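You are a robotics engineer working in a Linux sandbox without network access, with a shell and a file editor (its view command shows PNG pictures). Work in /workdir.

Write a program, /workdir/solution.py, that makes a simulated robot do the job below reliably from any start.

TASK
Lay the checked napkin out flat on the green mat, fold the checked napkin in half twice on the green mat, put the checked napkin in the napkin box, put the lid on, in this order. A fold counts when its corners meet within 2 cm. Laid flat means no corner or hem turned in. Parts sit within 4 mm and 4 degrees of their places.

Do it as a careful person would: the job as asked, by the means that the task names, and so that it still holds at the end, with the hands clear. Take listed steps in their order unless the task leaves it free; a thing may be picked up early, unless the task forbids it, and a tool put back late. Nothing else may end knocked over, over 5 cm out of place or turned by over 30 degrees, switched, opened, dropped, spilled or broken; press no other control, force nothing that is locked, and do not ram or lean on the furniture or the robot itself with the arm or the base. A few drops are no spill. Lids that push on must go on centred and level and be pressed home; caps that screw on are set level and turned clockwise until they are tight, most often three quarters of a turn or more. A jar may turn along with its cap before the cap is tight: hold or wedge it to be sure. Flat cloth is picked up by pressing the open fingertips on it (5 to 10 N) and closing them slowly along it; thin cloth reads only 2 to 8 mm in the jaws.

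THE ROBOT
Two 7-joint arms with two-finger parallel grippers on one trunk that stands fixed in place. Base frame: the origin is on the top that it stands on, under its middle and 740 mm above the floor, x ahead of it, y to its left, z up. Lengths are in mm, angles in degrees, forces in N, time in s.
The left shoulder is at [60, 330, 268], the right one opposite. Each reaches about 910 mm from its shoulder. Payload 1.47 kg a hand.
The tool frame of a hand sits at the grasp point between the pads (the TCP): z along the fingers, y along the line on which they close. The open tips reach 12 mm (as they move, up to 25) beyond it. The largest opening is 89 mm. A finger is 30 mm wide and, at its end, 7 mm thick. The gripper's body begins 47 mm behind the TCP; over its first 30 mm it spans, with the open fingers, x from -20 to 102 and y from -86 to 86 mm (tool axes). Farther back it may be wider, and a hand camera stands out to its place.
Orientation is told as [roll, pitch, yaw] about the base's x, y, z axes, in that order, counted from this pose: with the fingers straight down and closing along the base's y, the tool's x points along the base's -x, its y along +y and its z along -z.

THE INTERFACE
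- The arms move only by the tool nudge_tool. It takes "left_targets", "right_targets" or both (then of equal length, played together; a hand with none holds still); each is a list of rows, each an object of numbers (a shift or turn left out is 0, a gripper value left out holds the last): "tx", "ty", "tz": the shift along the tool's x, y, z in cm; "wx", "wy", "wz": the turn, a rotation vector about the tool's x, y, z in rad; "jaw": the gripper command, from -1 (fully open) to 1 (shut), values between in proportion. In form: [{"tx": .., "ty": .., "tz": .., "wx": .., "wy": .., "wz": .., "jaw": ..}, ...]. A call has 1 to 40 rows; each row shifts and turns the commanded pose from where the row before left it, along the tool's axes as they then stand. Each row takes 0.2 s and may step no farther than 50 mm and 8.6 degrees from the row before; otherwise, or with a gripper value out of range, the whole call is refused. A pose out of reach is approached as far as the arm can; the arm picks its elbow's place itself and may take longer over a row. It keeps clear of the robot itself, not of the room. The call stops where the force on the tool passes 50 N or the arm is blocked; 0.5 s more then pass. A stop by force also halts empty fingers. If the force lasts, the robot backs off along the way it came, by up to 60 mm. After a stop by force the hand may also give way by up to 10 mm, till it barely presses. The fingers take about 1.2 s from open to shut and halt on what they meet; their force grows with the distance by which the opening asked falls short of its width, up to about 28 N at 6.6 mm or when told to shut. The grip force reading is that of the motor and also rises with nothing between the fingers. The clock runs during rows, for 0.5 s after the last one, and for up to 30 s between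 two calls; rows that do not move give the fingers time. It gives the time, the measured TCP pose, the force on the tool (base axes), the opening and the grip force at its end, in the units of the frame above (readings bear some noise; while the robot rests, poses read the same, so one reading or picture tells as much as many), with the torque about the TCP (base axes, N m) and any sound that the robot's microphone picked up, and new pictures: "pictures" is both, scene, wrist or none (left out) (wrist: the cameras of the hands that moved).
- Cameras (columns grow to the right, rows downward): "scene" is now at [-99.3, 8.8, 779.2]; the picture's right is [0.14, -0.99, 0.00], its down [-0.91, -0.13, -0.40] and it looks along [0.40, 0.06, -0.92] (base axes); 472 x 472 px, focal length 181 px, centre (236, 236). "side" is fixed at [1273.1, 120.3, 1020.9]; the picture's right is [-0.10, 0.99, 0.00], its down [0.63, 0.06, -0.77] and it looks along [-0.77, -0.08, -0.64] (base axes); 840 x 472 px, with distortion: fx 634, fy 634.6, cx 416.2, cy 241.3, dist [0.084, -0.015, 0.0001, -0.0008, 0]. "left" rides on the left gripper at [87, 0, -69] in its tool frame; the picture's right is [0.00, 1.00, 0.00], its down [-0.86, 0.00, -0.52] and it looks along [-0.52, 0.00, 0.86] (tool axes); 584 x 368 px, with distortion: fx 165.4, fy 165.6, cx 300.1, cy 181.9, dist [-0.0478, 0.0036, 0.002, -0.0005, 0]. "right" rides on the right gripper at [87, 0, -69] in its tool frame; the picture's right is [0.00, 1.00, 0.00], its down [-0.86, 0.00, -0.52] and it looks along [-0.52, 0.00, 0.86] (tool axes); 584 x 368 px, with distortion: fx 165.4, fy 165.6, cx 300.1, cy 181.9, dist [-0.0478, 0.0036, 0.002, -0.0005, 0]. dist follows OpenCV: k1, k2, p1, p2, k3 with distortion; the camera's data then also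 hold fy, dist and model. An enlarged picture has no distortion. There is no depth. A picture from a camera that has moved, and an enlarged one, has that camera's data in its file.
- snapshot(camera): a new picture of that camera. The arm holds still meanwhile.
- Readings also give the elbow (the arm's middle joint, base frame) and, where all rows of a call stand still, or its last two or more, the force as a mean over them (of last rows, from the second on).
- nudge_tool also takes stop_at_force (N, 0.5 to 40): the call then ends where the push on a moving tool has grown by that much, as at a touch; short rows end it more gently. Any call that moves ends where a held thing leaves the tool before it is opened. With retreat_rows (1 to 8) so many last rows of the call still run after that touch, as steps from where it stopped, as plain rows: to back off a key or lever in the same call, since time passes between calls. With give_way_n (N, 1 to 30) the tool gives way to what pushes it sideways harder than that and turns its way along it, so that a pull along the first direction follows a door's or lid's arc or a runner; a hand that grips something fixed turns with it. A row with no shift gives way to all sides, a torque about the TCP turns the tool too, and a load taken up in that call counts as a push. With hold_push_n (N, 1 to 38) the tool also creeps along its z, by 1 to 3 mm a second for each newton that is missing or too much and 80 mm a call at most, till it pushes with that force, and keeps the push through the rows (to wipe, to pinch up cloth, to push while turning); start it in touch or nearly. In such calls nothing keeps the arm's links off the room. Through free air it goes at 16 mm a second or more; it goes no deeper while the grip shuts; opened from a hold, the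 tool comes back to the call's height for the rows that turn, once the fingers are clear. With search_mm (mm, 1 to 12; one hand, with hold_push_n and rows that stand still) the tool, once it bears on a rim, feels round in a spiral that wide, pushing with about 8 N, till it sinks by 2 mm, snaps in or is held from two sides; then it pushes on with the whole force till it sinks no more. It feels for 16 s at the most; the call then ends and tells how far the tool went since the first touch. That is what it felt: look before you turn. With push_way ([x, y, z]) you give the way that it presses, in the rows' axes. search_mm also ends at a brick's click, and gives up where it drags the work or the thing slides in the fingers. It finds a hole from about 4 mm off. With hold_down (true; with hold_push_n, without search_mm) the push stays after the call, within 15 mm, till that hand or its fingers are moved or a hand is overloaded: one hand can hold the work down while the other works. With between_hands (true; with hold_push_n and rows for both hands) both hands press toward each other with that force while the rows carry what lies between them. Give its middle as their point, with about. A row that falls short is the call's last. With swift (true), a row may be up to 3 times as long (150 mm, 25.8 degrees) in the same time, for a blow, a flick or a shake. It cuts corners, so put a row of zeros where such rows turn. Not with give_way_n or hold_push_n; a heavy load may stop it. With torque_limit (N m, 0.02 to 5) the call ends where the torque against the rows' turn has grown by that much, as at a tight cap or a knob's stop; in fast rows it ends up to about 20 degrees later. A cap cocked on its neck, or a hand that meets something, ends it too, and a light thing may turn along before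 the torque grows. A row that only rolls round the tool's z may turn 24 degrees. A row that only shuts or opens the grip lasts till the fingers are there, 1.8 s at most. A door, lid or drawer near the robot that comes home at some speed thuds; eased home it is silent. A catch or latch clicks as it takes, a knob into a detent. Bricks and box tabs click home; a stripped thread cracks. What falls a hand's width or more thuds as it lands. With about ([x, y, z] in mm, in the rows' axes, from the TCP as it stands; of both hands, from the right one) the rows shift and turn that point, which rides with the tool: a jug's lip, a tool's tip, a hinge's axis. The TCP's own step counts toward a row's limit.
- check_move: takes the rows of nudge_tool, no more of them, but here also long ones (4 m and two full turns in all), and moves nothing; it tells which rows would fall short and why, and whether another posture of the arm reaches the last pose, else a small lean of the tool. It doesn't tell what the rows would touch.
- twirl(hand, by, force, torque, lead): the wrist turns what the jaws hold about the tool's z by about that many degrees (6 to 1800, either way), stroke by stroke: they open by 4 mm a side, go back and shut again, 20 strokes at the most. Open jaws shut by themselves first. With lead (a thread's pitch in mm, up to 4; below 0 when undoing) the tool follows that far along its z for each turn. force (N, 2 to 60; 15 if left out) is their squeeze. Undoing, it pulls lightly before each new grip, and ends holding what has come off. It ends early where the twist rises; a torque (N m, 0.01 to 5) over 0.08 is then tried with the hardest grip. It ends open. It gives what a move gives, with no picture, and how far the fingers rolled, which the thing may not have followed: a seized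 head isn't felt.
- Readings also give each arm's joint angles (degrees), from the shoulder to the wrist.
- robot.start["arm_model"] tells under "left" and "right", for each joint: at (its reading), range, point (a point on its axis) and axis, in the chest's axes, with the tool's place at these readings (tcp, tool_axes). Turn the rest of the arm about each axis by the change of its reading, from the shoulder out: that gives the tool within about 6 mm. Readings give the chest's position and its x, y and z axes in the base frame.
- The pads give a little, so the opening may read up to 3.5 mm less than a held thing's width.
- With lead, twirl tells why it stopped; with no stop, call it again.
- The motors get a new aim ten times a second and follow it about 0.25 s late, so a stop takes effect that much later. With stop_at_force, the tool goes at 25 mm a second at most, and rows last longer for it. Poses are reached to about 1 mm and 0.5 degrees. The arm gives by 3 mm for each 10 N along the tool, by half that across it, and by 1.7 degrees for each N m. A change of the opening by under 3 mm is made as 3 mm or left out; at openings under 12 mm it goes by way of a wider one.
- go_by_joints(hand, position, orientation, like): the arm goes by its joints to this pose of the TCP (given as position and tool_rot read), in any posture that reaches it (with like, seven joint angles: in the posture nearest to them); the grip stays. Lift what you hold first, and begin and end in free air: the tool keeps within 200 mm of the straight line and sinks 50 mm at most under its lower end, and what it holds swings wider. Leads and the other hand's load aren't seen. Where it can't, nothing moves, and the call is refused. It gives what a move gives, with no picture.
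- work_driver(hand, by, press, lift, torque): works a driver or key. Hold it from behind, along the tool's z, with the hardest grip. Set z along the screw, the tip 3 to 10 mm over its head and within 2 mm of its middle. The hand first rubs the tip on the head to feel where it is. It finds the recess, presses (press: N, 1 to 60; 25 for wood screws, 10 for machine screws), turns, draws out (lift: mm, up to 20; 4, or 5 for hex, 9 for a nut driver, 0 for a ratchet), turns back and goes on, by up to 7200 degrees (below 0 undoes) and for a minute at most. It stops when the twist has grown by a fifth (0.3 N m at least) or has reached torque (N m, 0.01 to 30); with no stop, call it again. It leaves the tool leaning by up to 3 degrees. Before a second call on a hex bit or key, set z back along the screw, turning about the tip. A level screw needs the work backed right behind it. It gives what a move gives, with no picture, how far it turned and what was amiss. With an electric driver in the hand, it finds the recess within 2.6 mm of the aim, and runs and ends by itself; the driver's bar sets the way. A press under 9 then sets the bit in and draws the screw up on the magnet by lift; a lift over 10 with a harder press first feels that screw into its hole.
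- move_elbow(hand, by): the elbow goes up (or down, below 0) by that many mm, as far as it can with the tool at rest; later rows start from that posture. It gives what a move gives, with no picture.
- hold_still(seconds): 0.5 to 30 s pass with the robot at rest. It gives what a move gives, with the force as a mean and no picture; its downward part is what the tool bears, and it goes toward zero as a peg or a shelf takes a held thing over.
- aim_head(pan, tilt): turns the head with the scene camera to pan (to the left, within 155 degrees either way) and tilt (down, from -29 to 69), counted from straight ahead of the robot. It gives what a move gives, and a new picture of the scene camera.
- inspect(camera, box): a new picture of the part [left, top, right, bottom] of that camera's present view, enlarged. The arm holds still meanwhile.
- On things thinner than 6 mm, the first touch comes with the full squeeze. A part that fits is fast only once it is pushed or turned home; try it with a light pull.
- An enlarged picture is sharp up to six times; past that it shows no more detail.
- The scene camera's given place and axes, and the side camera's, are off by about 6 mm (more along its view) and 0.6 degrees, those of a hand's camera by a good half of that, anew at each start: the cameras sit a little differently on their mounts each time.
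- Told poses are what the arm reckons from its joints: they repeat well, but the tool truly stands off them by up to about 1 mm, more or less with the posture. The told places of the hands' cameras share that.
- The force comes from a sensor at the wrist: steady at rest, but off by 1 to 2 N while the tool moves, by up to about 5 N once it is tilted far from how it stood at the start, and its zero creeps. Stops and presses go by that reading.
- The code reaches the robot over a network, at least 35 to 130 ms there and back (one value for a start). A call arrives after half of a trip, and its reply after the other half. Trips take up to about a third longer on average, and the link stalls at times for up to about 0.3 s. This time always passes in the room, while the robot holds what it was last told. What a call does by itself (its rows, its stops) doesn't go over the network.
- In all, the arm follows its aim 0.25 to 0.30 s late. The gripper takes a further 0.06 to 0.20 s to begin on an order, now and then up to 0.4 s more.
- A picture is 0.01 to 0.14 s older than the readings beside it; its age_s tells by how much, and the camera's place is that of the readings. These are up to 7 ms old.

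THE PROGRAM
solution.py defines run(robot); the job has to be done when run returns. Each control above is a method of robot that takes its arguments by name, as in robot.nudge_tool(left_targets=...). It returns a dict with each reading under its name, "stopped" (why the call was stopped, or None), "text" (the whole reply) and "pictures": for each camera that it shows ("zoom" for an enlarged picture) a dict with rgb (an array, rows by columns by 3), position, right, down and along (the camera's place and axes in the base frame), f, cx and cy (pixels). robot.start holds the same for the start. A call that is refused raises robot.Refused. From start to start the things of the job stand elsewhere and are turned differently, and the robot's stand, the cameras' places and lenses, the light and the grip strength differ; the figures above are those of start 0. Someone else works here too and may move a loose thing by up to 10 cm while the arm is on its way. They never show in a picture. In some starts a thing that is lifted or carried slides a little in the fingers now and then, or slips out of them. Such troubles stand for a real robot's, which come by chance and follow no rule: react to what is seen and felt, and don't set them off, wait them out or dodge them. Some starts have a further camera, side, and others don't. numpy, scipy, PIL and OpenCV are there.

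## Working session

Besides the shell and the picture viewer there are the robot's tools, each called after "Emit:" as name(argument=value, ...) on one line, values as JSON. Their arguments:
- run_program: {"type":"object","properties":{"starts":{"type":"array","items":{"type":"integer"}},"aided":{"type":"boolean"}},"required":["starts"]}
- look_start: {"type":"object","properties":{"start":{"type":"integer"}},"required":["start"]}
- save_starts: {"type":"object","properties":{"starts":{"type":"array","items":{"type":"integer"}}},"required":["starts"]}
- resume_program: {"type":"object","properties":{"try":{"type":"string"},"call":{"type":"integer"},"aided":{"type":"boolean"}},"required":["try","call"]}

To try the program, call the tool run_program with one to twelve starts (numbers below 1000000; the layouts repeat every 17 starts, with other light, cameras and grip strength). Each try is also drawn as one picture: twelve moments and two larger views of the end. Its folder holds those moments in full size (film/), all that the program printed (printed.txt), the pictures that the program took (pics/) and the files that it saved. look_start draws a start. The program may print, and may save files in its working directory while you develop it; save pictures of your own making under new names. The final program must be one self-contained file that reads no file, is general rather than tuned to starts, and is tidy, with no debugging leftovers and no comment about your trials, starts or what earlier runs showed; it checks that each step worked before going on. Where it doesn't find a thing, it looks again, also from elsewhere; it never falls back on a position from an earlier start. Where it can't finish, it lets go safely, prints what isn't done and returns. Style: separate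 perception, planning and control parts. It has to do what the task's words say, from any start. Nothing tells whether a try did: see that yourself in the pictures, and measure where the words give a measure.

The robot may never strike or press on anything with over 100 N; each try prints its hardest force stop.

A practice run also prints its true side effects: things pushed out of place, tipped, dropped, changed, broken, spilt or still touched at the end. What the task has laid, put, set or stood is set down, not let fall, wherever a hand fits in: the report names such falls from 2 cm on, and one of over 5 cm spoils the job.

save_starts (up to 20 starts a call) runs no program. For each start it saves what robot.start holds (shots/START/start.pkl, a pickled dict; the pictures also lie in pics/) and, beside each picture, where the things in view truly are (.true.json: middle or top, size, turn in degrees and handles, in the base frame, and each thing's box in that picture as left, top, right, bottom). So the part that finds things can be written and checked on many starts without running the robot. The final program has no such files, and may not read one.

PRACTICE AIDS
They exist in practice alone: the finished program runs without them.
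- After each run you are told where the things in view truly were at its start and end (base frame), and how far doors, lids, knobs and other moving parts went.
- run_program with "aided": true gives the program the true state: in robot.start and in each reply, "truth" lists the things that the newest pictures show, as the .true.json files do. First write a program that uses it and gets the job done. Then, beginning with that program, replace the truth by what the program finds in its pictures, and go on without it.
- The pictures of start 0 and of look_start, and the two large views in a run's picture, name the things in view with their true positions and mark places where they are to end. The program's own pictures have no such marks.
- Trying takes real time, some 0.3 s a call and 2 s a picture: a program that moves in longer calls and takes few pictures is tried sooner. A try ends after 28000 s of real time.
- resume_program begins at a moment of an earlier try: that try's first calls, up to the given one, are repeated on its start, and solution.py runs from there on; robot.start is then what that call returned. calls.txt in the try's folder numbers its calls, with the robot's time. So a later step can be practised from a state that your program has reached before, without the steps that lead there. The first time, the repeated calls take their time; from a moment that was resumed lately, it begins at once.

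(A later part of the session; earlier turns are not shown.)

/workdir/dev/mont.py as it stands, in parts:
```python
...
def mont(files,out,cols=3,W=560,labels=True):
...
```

View /workdir/v/m.png

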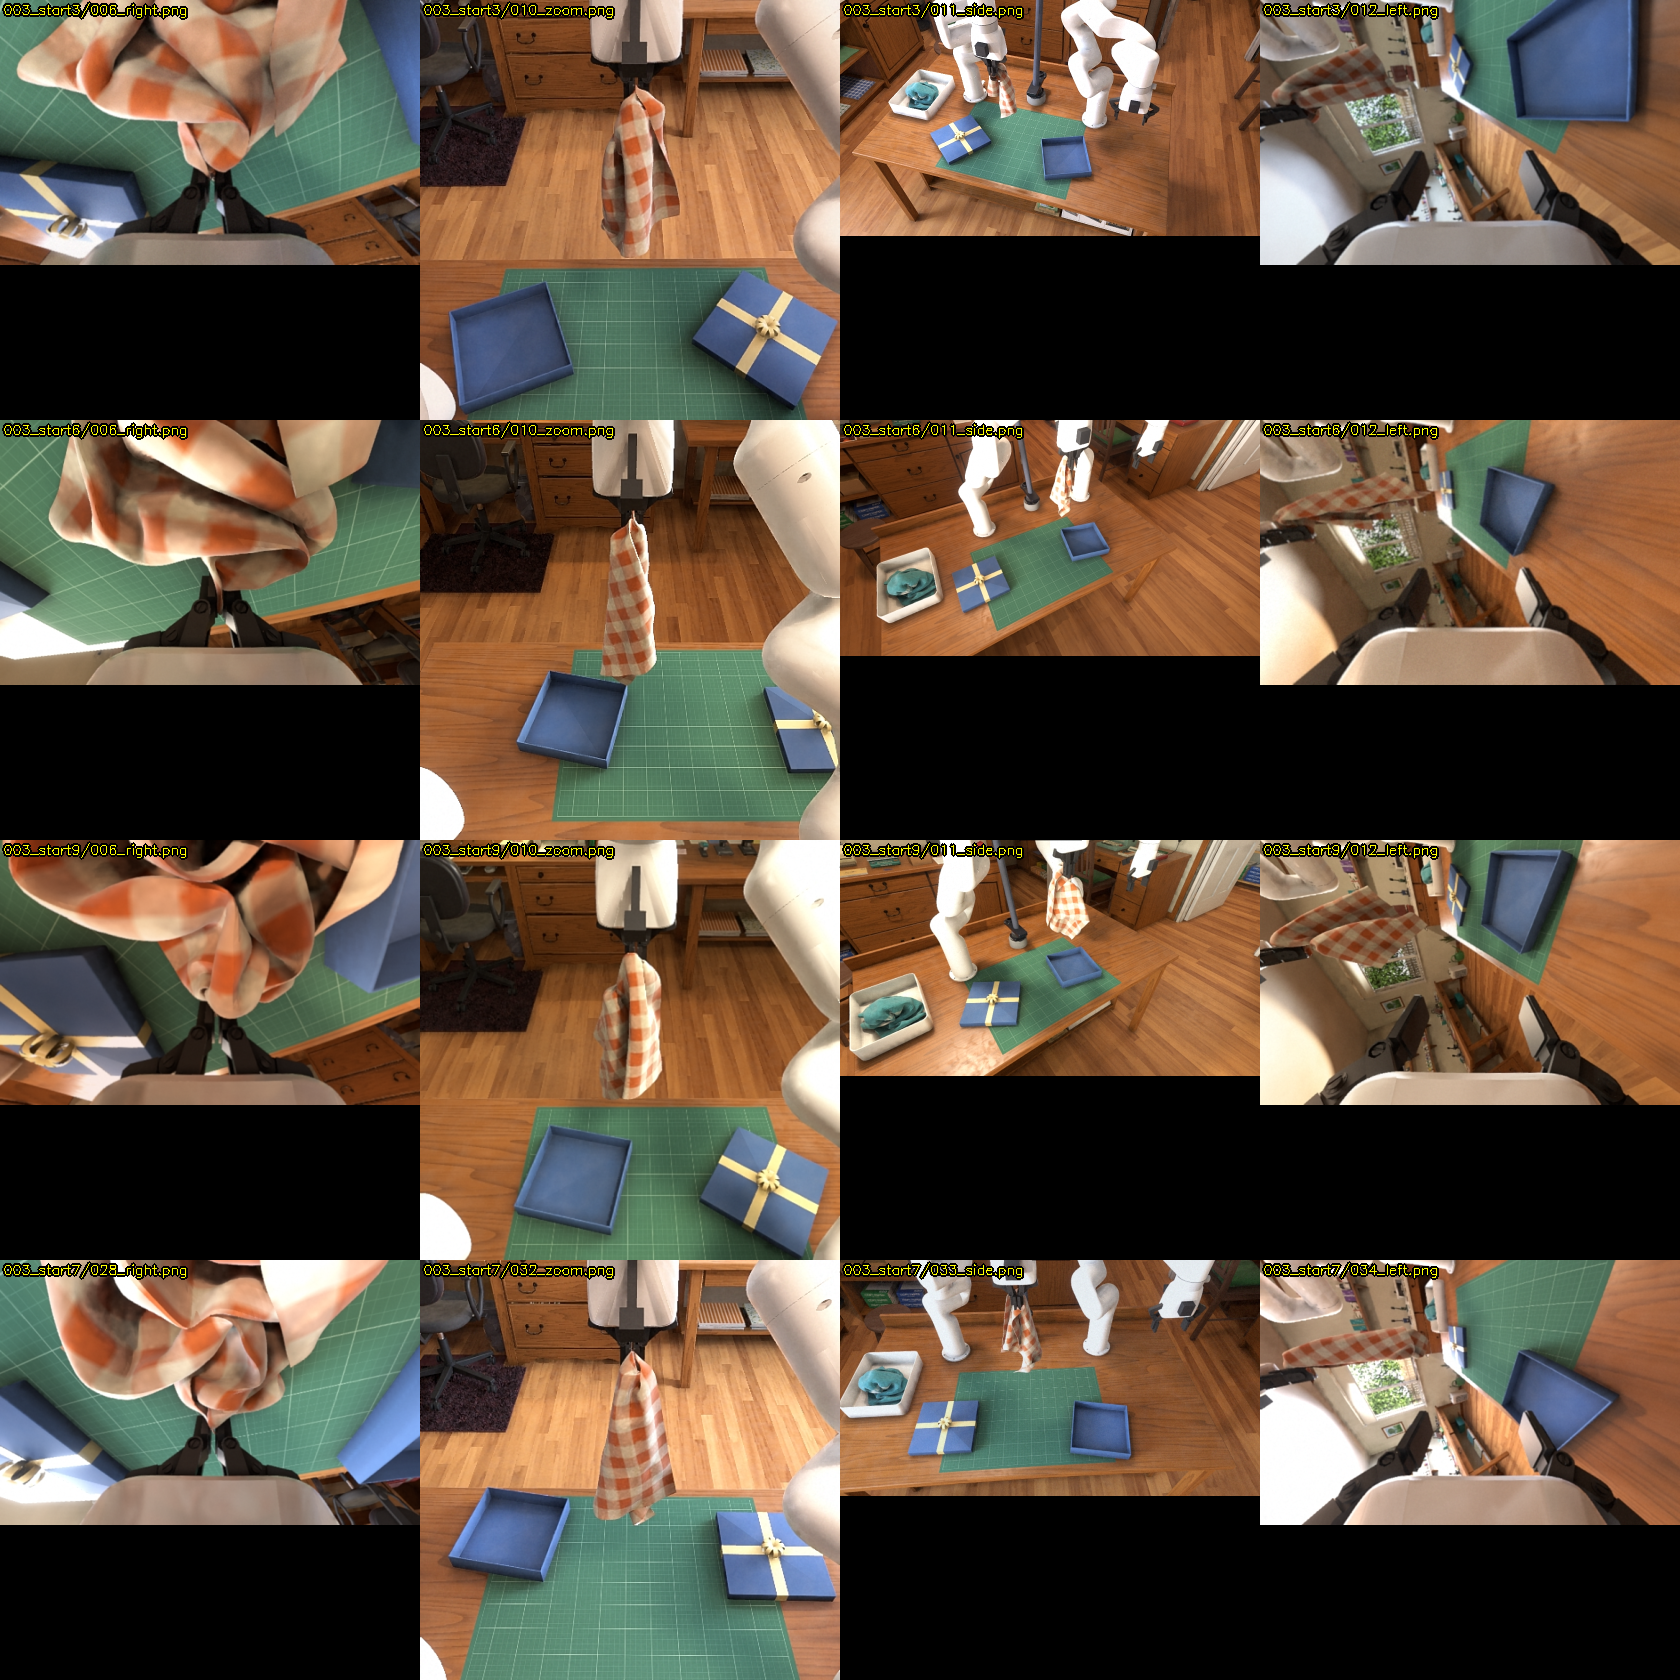

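```bash
cd /workdir; cat > dev/cam.py <<'EOF'
import numpy as np, cv2, json, pickle, glob
def load(png):
    p=json.load(open(png[:-4]+'.json')); p['rgb']=cv2.imread(png)[:,:,::-1].copy()
    return p
def project(p,P):
    d=np.asarray(P,float)-np.array(p['position'])
    x=d@np.array(p['right']); y=d@np.array(p['down']); z=d@np.array(p['along'])
    z=np.where(z>1,z,np.nan); x=x/z; y=y/z
    if 'dist' in p:
        k1,k2,p1,p2,k3=p['dist']; r=x*x+y*y; g=1+k1*r+k2*r*r+k3*r**3
        x,y=x*g+2*p1*x*y+p2*(r+2*x*x),y*g+p1*(r+2*y*y)+2*p2*x*y
    return np.stack([p['f']*x+p['cx'],p.get('fy',p['f'])*y+p['cy']],-1)
def top(p,x0,x1,y0,y1,s,z=0):
    X,Y=np.meshgrid(np.arange(x1,x0,-s),np.arange(y1,y0,-s),indexing='ij')
    uv=np.nan_to_num(project(p,np.stack([X,Y,np.full_like(X,z)],-1)),nan=-9).astype(np.float32)-0.5
    return cv2.remap(p['rgb'],uv[...,0],uv[...,1],cv2.INTER_LINEAR)
EOF
python3 -c "
import sys; sys.path.insert(0,'dev')
from cam import *; from mont import mont
ims=[]
for s in [0,2,3,7,12,14,15,16]:
    p=load(f'shots/{s}/pics/000_side.png'); t=json.load(open(f'shots/{s}/pics/000_side.true.json'))['things']
    m=[o for o in t if o['name']=='green mat'][0]['top']
    im=top(p,m[0]-700,m[0]+300,m[1]-1000,m[1]+800,2.5)[:,:,::-1].copy()
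    for k in range(0,1800,100): cv2.line(im,(int(k/2.5),0),(int(k/2.5),8),(0,255,255))
    for k in range(0,1000,100): cv2.line(im,(0,int(k/2.5)),(8,int(k/2.5)),(0,255,255))
    cv2.putText(im,str(s),(20,30),0,0.8,(0,255,255),2); ims.append(im)
mont(ims,'v/m.png',3,600)
for s in range(17):
    d=pickle.load(open(f'shots/{s}/start.pkl','rb')); print(s,d['arm_model']['left']['at'],d['arm_model']['right']['at'])
"
```

```text
0 [-50.85, -32.18, 21.24, 128.0, 11.23, 82.52, 145.88] [25.52, 14.73, 14.93, 83.37, -3.79, 82.4, -139.46]
1 [-47.94, -16.3, 15.36, 125.42, 4.55, 70.37, 145.38] [41.1, 16.33, 4.18, 89.29, -1.33, 74.4, -134.61]
2 [-45.13, -15.33, 17.57, 116.49, 4.67, 78.21, 150.91] [43.67, 3.73, 5.25, 96.78, -0.34, 79.46, -131.09]
3 [-60.42, -29.42, 29.1, 128.79, 14.11, 77.73, 142.41] [37.57, 14.9, 6.56, 94.92, -1.79, 70.27, -135.46]
4 [-50.19, -30.87, 13.54, 124.33, 6.91, 85.86, 140.98] [33.99, 11.41, 8.14, 85.38, -1.63, 83.21, -137.81]
5 [-43.96, -23.63, 6.74, 119.6, 2.72, 83.86, 141.89] [42.31, 2.69, 5.67, 105.12, -0.29, 72.21, -131.91]
6 [-45.72, -21.2, 32.05, 131.17, 12.02, 67.55, 159.51] [36.68, -7.16, 4.68, 114.98, 0.6, 72.18, -138.85]
7 [-52.58, -23.66, 14.71, 119.17, 5.92, 83.83, 140.22] [42.79, 18.84, 4.29, 84.49, -1.48, 76.77, -132.88]
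8 [-52.55, -19.05, 27.81, 123.28, 9.12, 73.91, 151.39] [37.69, 14.27, 6.33, 91.55, -1.62, 74.3, -135.71]
9 [-49.15, -35.52, 23.62, 125.51, 13.49, 87.72, 149.91] [42.02, 17.55, 4.08, 86.48, -1.27, 75.99, -133.81]
10 [-26.77, -14.92, 5.87, 122.25, 1.57, 72.7, 158.33] [31.05, 12.47, 11.55, 99.04, -2.7, 68.72, -136.66]
11 [-36.04, -21.94, 3.8, 125.04, 1.45, 76.86, 147.12] [39.83, 15.16, 4.67, 90.04, -1.26, 74.85, -135.32]
12 [-47.91, -23.48, 18.02, 126.35, 7.3, 76.22, 146.94] [27.4, 19.19, 14.8, 89.85, -5.04, 71.53, -136.99]
13 [-44.44, -23.89, 6.69, 119.81, 2.74, 83.9, 141.38] [37.35, 13.84, 6.26, 81.42, -1.5, 84.83, -136.4]
14 [78.37, -53.0, -44.96, 131.47, -34.38, 91.3, -133.73] [48.83, -15.51, -10.78, 122.29, -2.98, 72.98, -140.66]
15 [61.78, -35.05, -25.05, 127.55, -14.1, 85.04, -137.91] [41.74, -7.8, -13.31, 120.87, -1.95, 66.74, -150.68]
16 [61.47, -28.55, -24.35, 126.17, -11.39, 80.5, -138.01] [83.35, -17.66, -50.91, 119.43, -14.29, 72.45, -141.8]
```

View /workdir/v/m.png

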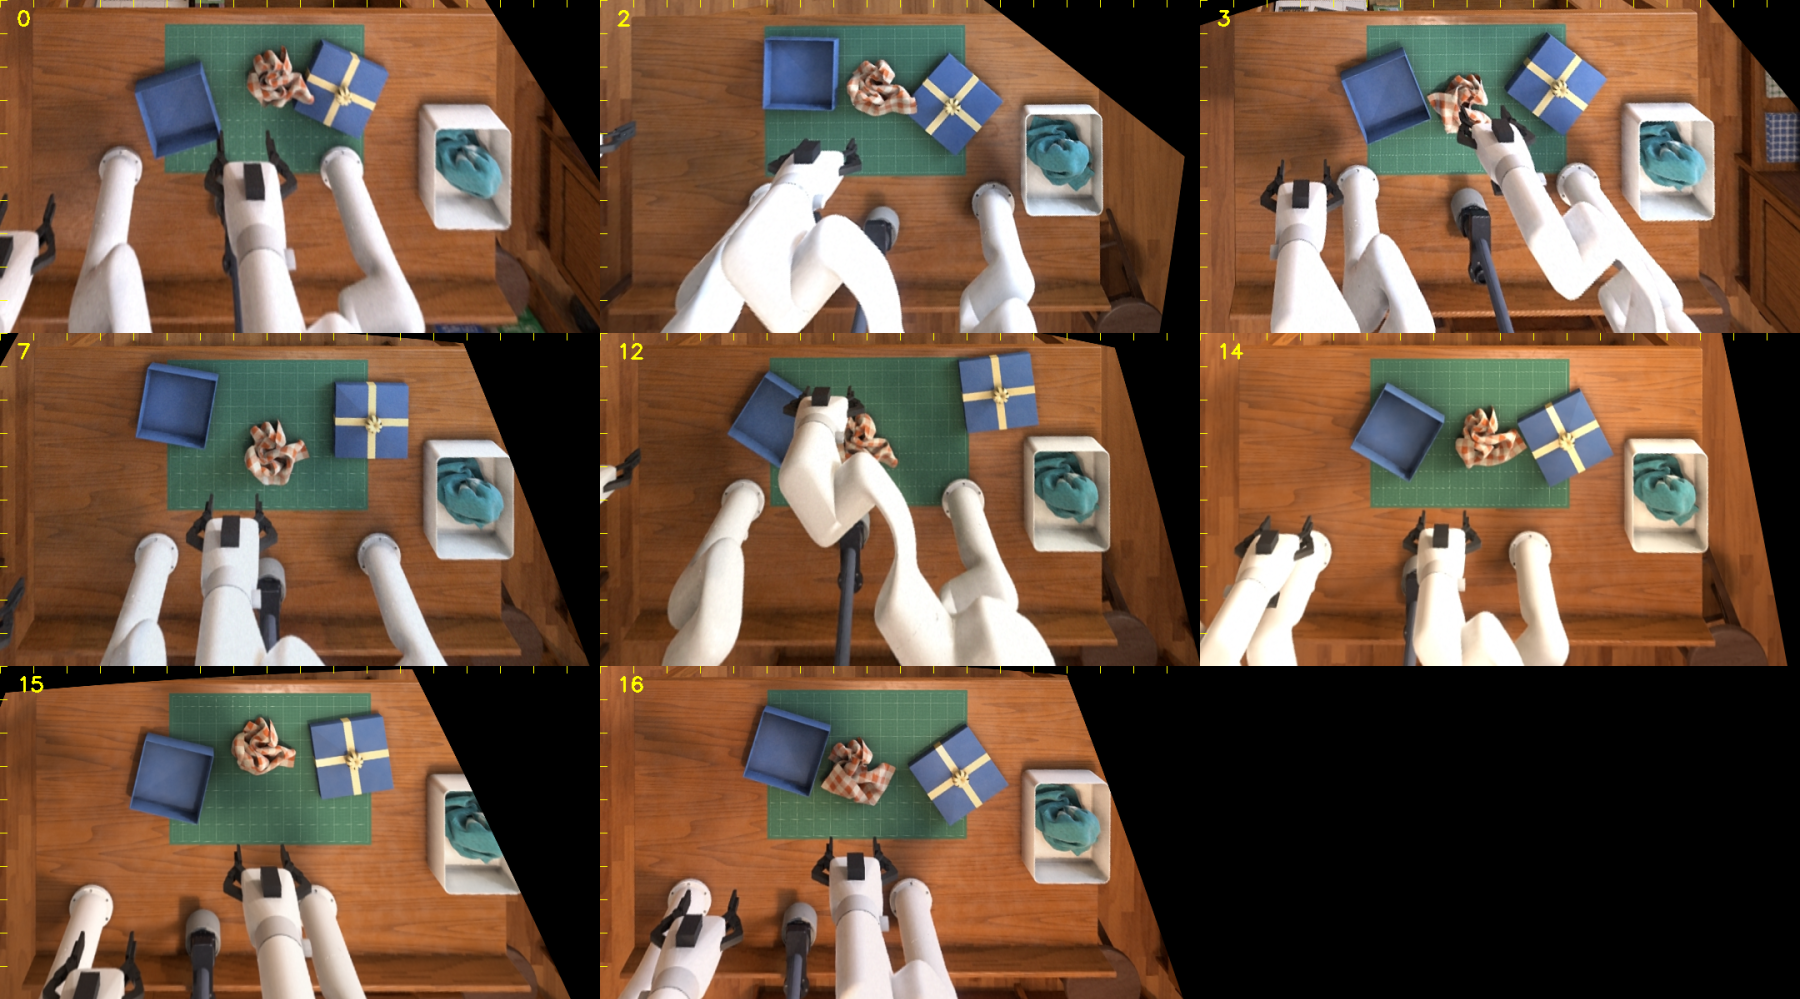

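```bash
cd /workdir; cat > dev/ctl0.py <<'EOF'
import time, pickle, json
import numpy as np, cv2
from scipy.spatial.transform import Rotation as Rot
HANDS=('left','right')
SHOULDER={'left':np.array([60.,330,268]),'right':np.array([60.,-330,268])}
R0=np.diag([-1.,1.,-1.])
LOG=open('log.txt','a',buffering=1)
def log(*a): print(*a,file=LOG)
np.set_printoptions(precision=1,suppress=True,linewidth=200)
def P(xy,z,yaw,lean=(0,0)): return np.array([xy[0],xy[1],z,yaw,lean[0],lean[1]],float)
def RofP(p): return (Rot.from_rotvec([p[4],p[5],0],degrees=True)*Rot.from_euler('z',p[3],degrees=True)).as_matrix()@R0
def jawv(mm): return float(np.clip(1-2*mm/89.,-1,1))
def heading(v): return np.degrees(np.arctan2(v[1],v[0]))
def way(a): return np.array([np.cos(np.radians(a)),np.sin(np.radians(a))])
def unit(v): v=np.asarray(v,float); return v/np.linalg.norm(v)
def tipz(o): return np.interp(o,[0,20,40,50,60,75,89],[24.3,24.9,24.2,23,21.1,17.4,12.3])
def azim(h,xy): return heading(np.asarray(xy[:2])-SHOULDER[h][:2])
class Bot:
    def __init__(s,robot):
        s.r=robot; s.st=dict(robot.start); s.t0=time.time(); s.n=0
        s.aim={h:s.meas(h) for h in HANDS}
    def meas(s,h):
        R=Rot.from_euler('xyz',s.st[h+'_tool_rot'],degrees=True)
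        z=R.apply([0,0,1]); ax=np.cross([0,0,1],z); n=np.linalg.norm(ax)
        lean=ax/max(n,1e-9)*np.degrees(np.arctan2(n,z[2]))
        yaw=(Rot.from_rotvec(lean,degrees=True).inv()*R).as_rotvec(degrees=True)[2]
        p=s.st[h+'_position']; j=s.st[h+'_joint angles'][6]
        exp=azim(h,p)-180+(j if h=='left' else -j)
        yaw+=360*round((exp-yaw)/360)
        return P(p,p[2],yaw,lean)
    def up(s,d,tag=''):
        s.st.update({k:v for k,v in d.items() if k!='pictures'}); s.n+=1
        log(f"[{s.n} {time.time()-s.t0:.0f}s c{s.st['clock']}] {tag}", *[f"{h[0]}:{s.meas(h)} F{s.st[h+'_force']} o{s.st[h+'_opening']} g{s.st[h+'_gripper_force']} j{s.st[h+'_joint angles'][2]:.0f},{s.st[h+'_joint angles'][6]:.0f}" for h in HANDS])
        for l in d['text'].split('\n'):
            if not l.startswith(('left_','right_','clock','chest','head ')) and 'times; it has' not in l: log('    !',l)
        return d
    def yawfor(s,h,xy,yaw,period=180,prefer=None):
        mid=azim(h,xy)-180; pref=s.aim[h][3] if prefer is None else prefer
        c=[yaw+period*k for k in range(-12,12) if abs(yaw+period*k-mid)<=150] or [yaw+period*round((mid-yaw)/period)]
        return min(c,key=lambda a:abs(a-pref))
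    def go(s,step=40,ang=8,n=1,tag='',kw=None,**hands):
        hands={h:(v if isinstance(v,list) else [v]) for h,v in hands.items()}
        K=len(next(iter(hands.values()))); cur={h:s.aim[h] for h in hands}; poses={h:[] for h in hands}
        for k in range(K):
            m=n; tg={}
            for h in hands:
                w=hands[h][k]; q,j=w if isinstance(w,tuple) else (w,None)
                q=cur[h] if q is None else q; tg[h]=(q,j); d=q-cur[h]
                m=max(m,int(np.ceil(np.linalg.norm(d[:3])/step)),int(np.ceil(np.linalg.norm(d[3:])/ang)))
            for h in hands:
                q,j=tg[h]
                poses[h]+=[(cur[h]+(q-cur[h])*i/m,j) for i in range(1,m+1)]; cur[h]=q
        N=len(next(iter(poses.values())))
        for a in range(0,N,40):
            args={}
            for h in hands:
                rows=[]; p=s.aim[h]
                for q,j in poses[h][a:a+40]:
                    R=RofP(p); t=R.T@(q-p)[:3]/10; w=Rot.from_matrix(R.T@RofP(q)).as_rotvec()
                    row={k:float(v) for k,v in zip(('tx','ty','tz','wx','wy','wz'),[*t,*w])}
                    if j is not None: row['jaw']=jawv(j)
                    rows.append(row); p=q
                args[h+'_targets']=rows; s.aim[h]=p
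            d=s.up(s.r.nudge_tool(**args,**(kw or {})),tag)
            for h in hands:
                e=s.meas(h)-s.aim[h]
                if d['stopped'] or 'hold_push_n' in (kw or {}) or np.linalg.norm(e[:3])>5 or np.linalg.norm(e[3:])>2:
                    log('    resync',h,e); s.aim[h]=s.meas(h); s.aim[h][2]-=0.3*max(0,s.st[h+'_force'][2])
            if d['stopped']: break
        return d
    def at(s,h,z=None,dz=0,dxy=(0,0),yaw=None):
        p=s.aim[h].copy(); p[:2]+=dxy; p[2]=(p[2] if z is None else z)+dz
        if yaw is not None: p[3]=yaw
        return p
    def look(s,cam='scene',box=None):
        d=s.up(s.r.inspect(camera=cam,box=box) if box else s.r.snapshot(camera=cam),'look'); return list(d['pictures'].values())[0]
    def thing(s,name): return [t for t in s.st['truth'] if t['name']==name and ('centre' in t or name=='green mat')][0]
    def corners(s):
        t=s.thing('checked napkin'); C=np.array(t['own_corners'])
        log('   corners',t['own_corners'],t['lies_open'],'top',t['top_z'],'sides',np.linalg.norm(C-np.roll(C,-1,0),axis=1)); return C
    def view(s,xy,size=520,z=0):
        pic=s.scene; d=np.array([xy[0],xy[1],z])-pic['position']; r=d@pic['along']
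        u,v=pic['cx']+pic['f']*(d@pic['right'])/r,pic['cy']+pic['f']*(d@pic['down'])/r; w=size/2*pic['f']/r
        return s.look('scene',[int(u-w),int(v-w),int(u+w),int(v+w)])
    def head(s,xy):
        s.scene=s.up(s.r.aim_head(pan=float(heading(np.array(xy[:2])+[100,0])),tilt=58))['pictures']['scene']
    def pinch(s,o=40,f=5,**hands):
        # hands: name=(xy,yaw)
        s.go(**{h:(P(xy,max(90,s.aim[h][2]),y),o) for h,(xy,y) in hands.items()})
        s.go(**{h:[P(xy,45,y),P(xy,tipz(o)+3,y)] for h,(xy,y) in hands.items()})
        s.go(**{h:[None]*2 for h in hands},kw=dict(hold_push_n=f),tag='press')
        s.go(**{h:[(None,j) for j in list(np.arange(o-10,0,-10))+[0]] for h in hands},kw=dict(hold_push_n=f),tag='close')
        s.go(**{h:(s.at(h,dz=2),0) for h in hands},kw=dict(pictures='wrist'))
    def parklid(s):
        m=np.array(s.mat); lid=s.lid; c=lid['centre']
        y=s.yawfor('right',c,lid['yaw'],90,prefer=-180)
        s.go(right=(P(c,250,y),70),left=P([250,430],250,-150))
        s.go(right=[P(c,100,y),P(c,tipz(45)+25,y)])
        s.go(right=(None,0),kw=dict(pictures='wrist'))
        t=m[:2]+[125,-440]; y2=90*round(y/90)
        s.go(right=[P(c,80,y),P(t,80,y2),P(t,tipz(45)+26,y2)],step=25,kw=dict(pictures='wrist'))
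        s.go(right=(None,70)); s.go(right=P(t,250,y2),kw=dict(pictures='wrist'))
def boot(robot):
    b=Bot(robot); b.look(); b.mat=b.thing('green mat')['top']; b.lid=b.thing('bow lid'); b.box=b.thing('napkin box'); return b
EOF
cp dev/ctl0.py solution.py
cat >> solution.py <<'EOF'
def run(robot):
    b=boot(robot); b.parklid(); m=np.array(b.mat[:2]); W=m+[0,-90]
    b.head(W); log(b.thing('bow lid'))
    C=b.corners(); c=np.array(b.thing('checked napkin')['centre'])
    d=unit(c[:2]-C[3][:2]); g=C[3][:2]+d*22
    y=b.yawfor('right',g,heading(d),prefer=-200)
    b.pinch(right=(g,y))
    b.go(right=[P(g,200,y),P(W+[0,0],470,y)])
    b.view(W,500,250); b.corners()
    b.go(right=[b.at('right',dz=-30),b.at('right')]*2)
    b.view(W,500,250); b.corners()
    b.go(right=[P(W+[0,120],470,y),P(W+[0,100],400,y),P(W+[0,-100],170,y),P(W+[0,-220],50,y)],step=25)
    b.view(W); C=b.corners()
    b.go(right=(None,50)); b.go(right=[b.at('right',z=200),P(W+[0,-330],300,y)])
    b.view(W); C=b.corners()
EOF
```

```text
(no output)
```

Emit:
run_program(starts=[7,3,6,9,0,12,14,15], aided=true)

```text
start 7: the program ran to its end; ended at 53 s after 22 calls; force stops 0; side effects: none; picture: runs/004_start7/film.png
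truly, at the start (base frame, mm): checked napkin middle [375.0, -5.0, 21.0], its own corners [[469.0, -28.0, 4.0], [386.0, 41.0, 1.0], [404.0, 44.0, 28.0], [352.0, -124.0, 5.0]], 22% lying open; green mat top [415.0, 0.0, 0.0], turned 90.0 degrees; napkin box top [516.0, 263.0, 4.0], turned -10.0 degrees; napkin box middle [516.0, 263.0, 20.0], turned -10.0 degrees; bow lid middle [467.0, -303.0, 22.0], turned 89.0 degrees
truly, at the end (base frame, mm): checked napkin middle [422.0, -127.0, 13.0], its own corners [[409.0, -121.0, 1.0], [432.0, 53.0, 12.0], [432.0, -149.0, 1.0], [428.0, -331.0, 1.0]], 46% lying open; green mat top [415.0, 0.0, 0.0], turned 90.0 degrees; napkin box top [516.0, 263.0, 4.0], turned -10.0 degrees; napkin box middle [516.0, 263.0, 20.0], turned -10.0 degrees; bow lid middle [541.0, -440.0, 22.0], turned 90.0 degrees; teal t-shirt middle [283.0, -620.0, 36.0], its own corners (two of the hem, then the upper outer ends) [[299.0, -542.0, 5.0], [288.0, -614.0, 5.0], [176.0, -642.0, 5.0], [372.0, -586.0, 5.0]], the middle of its top edge [239.0, -695.0, 9.0], 20% lying open; washing tub middle [274.0, -615.0, 35.0], turned 165.0 degrees

start 3: the program ran to its end; ended at 46 s after 22 calls; force stops 0; side effects: none; picture: runs/004_start3/film.png
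truly, at the start (base frame, mm): checked napkin middle [316.0, 19.0, 19.0], its own corners [[391.0, -25.0, 1.0], [338.0, 65.0, 1.0], [356.0, 58.0, 36.0], [243.0, -88.0, 6.0]], 22% lying open; green mat top [315.0, 0.0, 0.0], turned 90.0 degrees; napkin box top [345.0, 248.0, 4.0], turned -158.0 degrees; napkin box middle [345.0, 248.0, 20.0], turned -158.0 degrees; bow lid middle [368.0, -260.0, 22.0], turned -38.0 degrees
truly, at the end (base frame, mm): checked napkin middle [323.0, -138.0, 13.0], its own corners [[315.0, -48.0, 6.0], [384.0, 21.0, 5.0], [273.0, -140.0, 1.0], [315.0, -343.0, 2.0]], 38% lying open; green mat top [315.0, 0.0, 0.0], turned 90.0 degrees; napkin box top [345.0, 248.0, 4.0], turned -158.0 degrees; napkin box middle [345.0, 248.0, 20.0], turned -158.0 degrees; bow lid middle [439.0, -440.0, 22.0], turned 0.0 degrees; teal t-shirt middle [171.0, -612.0, 36.0], its own corners (two of the hem, then the upper outer ends) [[183.0, -534.0, 5.0], [176.0, -606.0, 5.0], [65.0, -641.0, 5.0], [257.0, -574.0, 5.0]], the middle of its top edge [131.0, -690.0, 9.0], 20% lying open; washing tub middle [162.0, -607.0, 35.0], turned 169.0 degrees

start 6: the program ran to its end; ended at 44 s after 22 calls; force stops 0; side effects: none; picture: runs/004_start6/film.png
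truly, at the start (base frame, mm): checked napkin middle [474.0, -90.0, 19.0], its own corners [[555.0, -121.0, 1.0], [481.0, -41.0, 1.0], [477.0, -62.0, 49.0], [447.0, -227.0, 1.0]], 23% lying open; green mat top [415.0, -150.0, 0.0], turned 90.0 degrees; napkin box top [416.0, 122.0, 4.0], turned -102.0 degrees; napkin box middle [416.0, 122.0, 20.0], turned -102.0 degrees; bow lid middle [394.0, -446.0, 22.0], turned 91.0 degrees
truly, at the end (base frame, mm): checked napkin middle [404.0, -275.0, 11.0], its own corners [[384.0, -239.0, 1.0], [367.0, -104.0, 2.0], [454.0, -251.0, 5.0], [415.0, -482.0, 1.0]], 40% lying open; green mat top [415.0, -150.0, 0.0], turned 90.0 degrees; napkin box top [416.0, 122.0, 4.0], turned -102.0 degrees; napkin box middle [416.0, 122.0, 20.0], turned -102.0 degrees; bow lid middle [540.0, -590.0, 22.0], turned 90.0 degrees; teal t-shirt middle [283.0, -771.0, 36.0], its own corners (two of the hem, then the upper outer ends) [[298.0, -693.0, 5.0], [288.0, -765.0, 5.0], [175.0, -794.0, 5.0], [371.0, -737.0, 5.0]], the middle of its top edge [239.0, -847.0, 9.0], 20% lying open; washing tub middle [273.0, -766.0, 35.0], turned 165.0 degrees

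start 9: the program ran to its end; ended at 48 s after 22 calls; force stops 0; side effects: none; picture: runs/004_start9/film.png
truly, at the start (base frame, mm): checked napkin middle [324.0, -57.0, 23.0], its own corners [[401.0, -113.0, 1.0], [350.0, -38.0, 0.0], [375.0, -25.0, 16.0], [212.0, -136.0, 1.0]], 21% lying open; green mat top [315.0, -50.0, 0.0], turned 90.0 degrees; napkin box top [337.0, 121.0, 4.0], turned 168.0 degrees; napkin box middle [337.0, 121.0, 20.0], turned 168.0 degrees; bow lid middle [318.0, -288.0, 22.0], turned 57.0 degrees
truly, at the end (base frame, mm): checked napkin middle [336.0, -182.0, 12.0], its own corners [[297.0, -185.0, 1.0], [360.0, -8.0, 13.0], [331.0, -160.0, 1.0], [328.0, -388.0, 1.0]], 39% lying open; green mat top [315.0, -50.0, 0.0], turned 90.0 degrees; napkin box top [337.0, 121.0, 4.0], turned 168.0 degrees; napkin box middle [337.0, 121.0, 20.0], turned 168.0 degrees; bow lid middle [440.0, -490.0, 22.0], turned 90.0 degrees; teal t-shirt middle [181.0, -670.0, 36.0], its own corners (two of the hem, then the upper outer ends) [[197.0, -592.0, 5.0], [186.0, -664.0, 5.0], [73.0, -692.0, 5.0], [269.0, -636.0, 5.0]], the middle of its top edge [137.0, -745.0, 9.0], 20% lying open; washing tub middle [172.0, -665.0, 35.0], turned 165.0 degrees

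start 0: the program ran to its end; ended at 43 s after 22 calls; force stops 0; side effects: none; picture: runs/004_start0/film.png
truly, at the start (base frame, mm): checked napkin middle [336.0, -126.0, 21.0], its own corners [[425.0, -151.0, 1.0], [345.0, -53.0, 2.0], [364.0, -71.0, 24.0], [273.0, -226.0, 24.0]], 20% lying open; green mat top [265.0, -100.0, 0.0], turned 90.0 degrees; napkin box top [253.0, 158.0, 4.0], turned -163.0 degrees; napkin box middle [253.0, 158.0, 20.0], turned -163.0 degrees; bow lid middle [307.0, -322.0, 22.0], turned -24.0 degrees
truly, at the end (base frame, mm): checked napkin middle [280.0, -251.0, 13.0], its own corners [[296.0, -224.0, 1.0], [293.0, -72.0, 1.0], [280.0, -180.0, 40.0], [240.0, -424.0, 13.0]], 36% lying open; green mat top [265.0, -100.0, 0.0], turned 90.0 degrees; napkin box top [253.0, 158.0, 4.0], turned -163.0 degrees; napkin box middle [253.0, 158.0, 20.0], turned -163.0 degrees; bow lid middle [390.0, -540.0, 22.0], turned 0.0 degrees; teal t-shirt middle [131.0, -719.0, 36.0], its own corners (two of the hem, then the upper outer ends) [[146.0, -641.0, 5.0], [136.0, -713.0, 5.0], [23.0, -742.0, 5.0], [219.0, -685.0, 5.0]], the middle of its top edge [87.0, -794.0, 9.0], 20% lying open; washing tub middle [121.0, -714.0, 35.0], turned 165.0 degrees

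start 12: the program ran to its end; ended at 46 s after 22 calls; force stops 0; side effects: none; picture: runs/004_start12/film.png
truly, at the start (base frame, mm): checked napkin middle [239.0, -25.0, 19.0], its own corners [[325.0, -36.0, 7.0], [257.0, 25.0, 1.0], [266.0, 30.0, 20.0], [156.0, -124.0, 1.0]], 21% lying open; green mat top [265.0, -50.0, 0.0], turned 90.0 degrees; napkin box top [312.0, 223.0, 4.0], turned 57.0 degrees; napkin box middle [312.0, 223.0, 20.0], turned 57.0 degrees; bow lid middle [390.0, -433.0, 22.0], turned -173.0 degrees
truly, at the end (base frame, mm): checked napkin middle [281.0, -187.0, 14.0], its own corners [[213.0, -166.0, 1.0], [373.0, -50.0, 1.0], [330.0, -111.0, 1.0], [249.0, -355.0, 1.0]], 31% lying open; green mat top [265.0, -50.0, 0.0], turned 90.0 degrees; napkin box top [312.0, 223.0, 4.0], turned 57.0 degrees; napkin box middle [312.0, 223.0, 20.0], turned 57.0 degrees; bow lid middle [391.0, -451.0, 22.0], turned -175.0 degrees; teal t-shirt middle [119.0, -623.0, 36.0], its own corners (two of the hem, then the upper outer ends) [[115.0, -544.0, 5.0], [123.0, -616.0, 5.0], [21.0, -672.0, 5.0], [196.0, -568.0, 5.0]], the middle of its top edge [96.0, -707.0, 9.0], 20% lying open; washing tub middle [110.0, -620.0, 35.0], turned 180.0 degrees

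start 14: the program ran to its end; ended at 47 s after 22 calls; force stops 0; side effects: none; picture: runs/004_start14/film.png
truly, at the start (base frame, mm): checked napkin middle [410.0, -187.0, 19.0], its own corners [[499.0, -215.0, 1.0], [413.0, -126.0, 1.0], [421.0, -163.0, 52.0], [374.0, -323.0, 3.0]], 25% lying open; green mat top [415.0, -150.0, 0.0], turned 90.0 degrees; napkin box top [431.0, 63.0, 4.0], turned -30.0 degrees; napkin box middle [431.0, 63.0, 20.0], turned -30.0 degrees; bow lid middle [411.0, -434.0, 22.0], turned 27.0 degrees
truly, at the end (base frame, mm): checked napkin middle [416.0, -266.0, 10.0], its own corners [[393.0, -202.0, 1.0], [394.0, -68.0, 14.0], [462.0, -273.0, 1.0], [406.0, -480.0, 1.0]], 46% lying open; green mat top [415.0, -150.0, 0.0], turned 90.0 degrees; napkin box top [431.0, 63.0, 4.0], turned -30.0 degrees; napkin box middle [431.0, 63.0, 20.0], turned -30.0 degrees; bow lid middle [540.0, -591.0, 22.0], turned 0.0 degrees; teal t-shirt middle [285.0, -769.0, 36.0], its own corners (two of the hem, then the upper outer ends) [[301.0, -691.0, 5.0], [290.0, -763.0, 5.0], [177.0, -791.0, 5.0], [373.0, -735.0, 5.0]], the middle of its top edge [241.0, -844.0, 9.0], 21% lying open; washing tub middle [274.0, -765.0, 35.0], turned 165.0 degrees

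start 15: the program ran to its end; ended at 43 s after 22 calls; force stops 0; side effects: none; picture: runs/004_start15/film.png
truly, at the start (base frame, mm): checked napkin middle [538.0, -164.0, 21.0], its own corners [[619.0, -196.0, 7.0], [552.0, -105.0, 1.0], [579.0, -123.0, 8.0], [471.0, -268.0, 2.0]], 21% lying open; green mat top [465.0, -200.0, 0.0], turned 90.0 degrees; napkin box top [453.0, 89.0, 4.0], turned 167.0 degrees; napkin box middle [453.0, 89.0, 20.0], turned 167.0 degrees; bow lid middle [510.0, -434.0, 22.0], turned 98.0 degrees
truly, at the end (base frame, mm): checked napkin middle [474.0, -330.0, 15.0], its own corners [[449.0, -304.0, 1.0], [503.0, -155.0, 2.0], [487.0, -365.0, 1.0], [457.0, -498.0, 1.0]], 36% lying open; green mat top [465.0, -200.0, 0.0], turned 90.0 degrees; napkin box top [453.0, 89.0, 4.0], turned 167.0 degrees; napkin box middle [453.0, 89.0, 20.0], turned 167.0 degrees; bow lid middle [590.0, -640.0, 22.0], turned 91.0 degrees; teal t-shirt middle [319.0, -773.0, 36.0], its own corners (two of the hem, then the upper outer ends) [[315.0, -694.0, 5.0], [323.0, -766.0, 5.0], [221.0, -822.0, 5.0], [396.0, -718.0, 5.0]], the middle of its top edge [296.0, -857.0, 9.0], 20% lying open; washing tub middle [310.0, -770.0, 35.0], turned 180.0 degrees
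```

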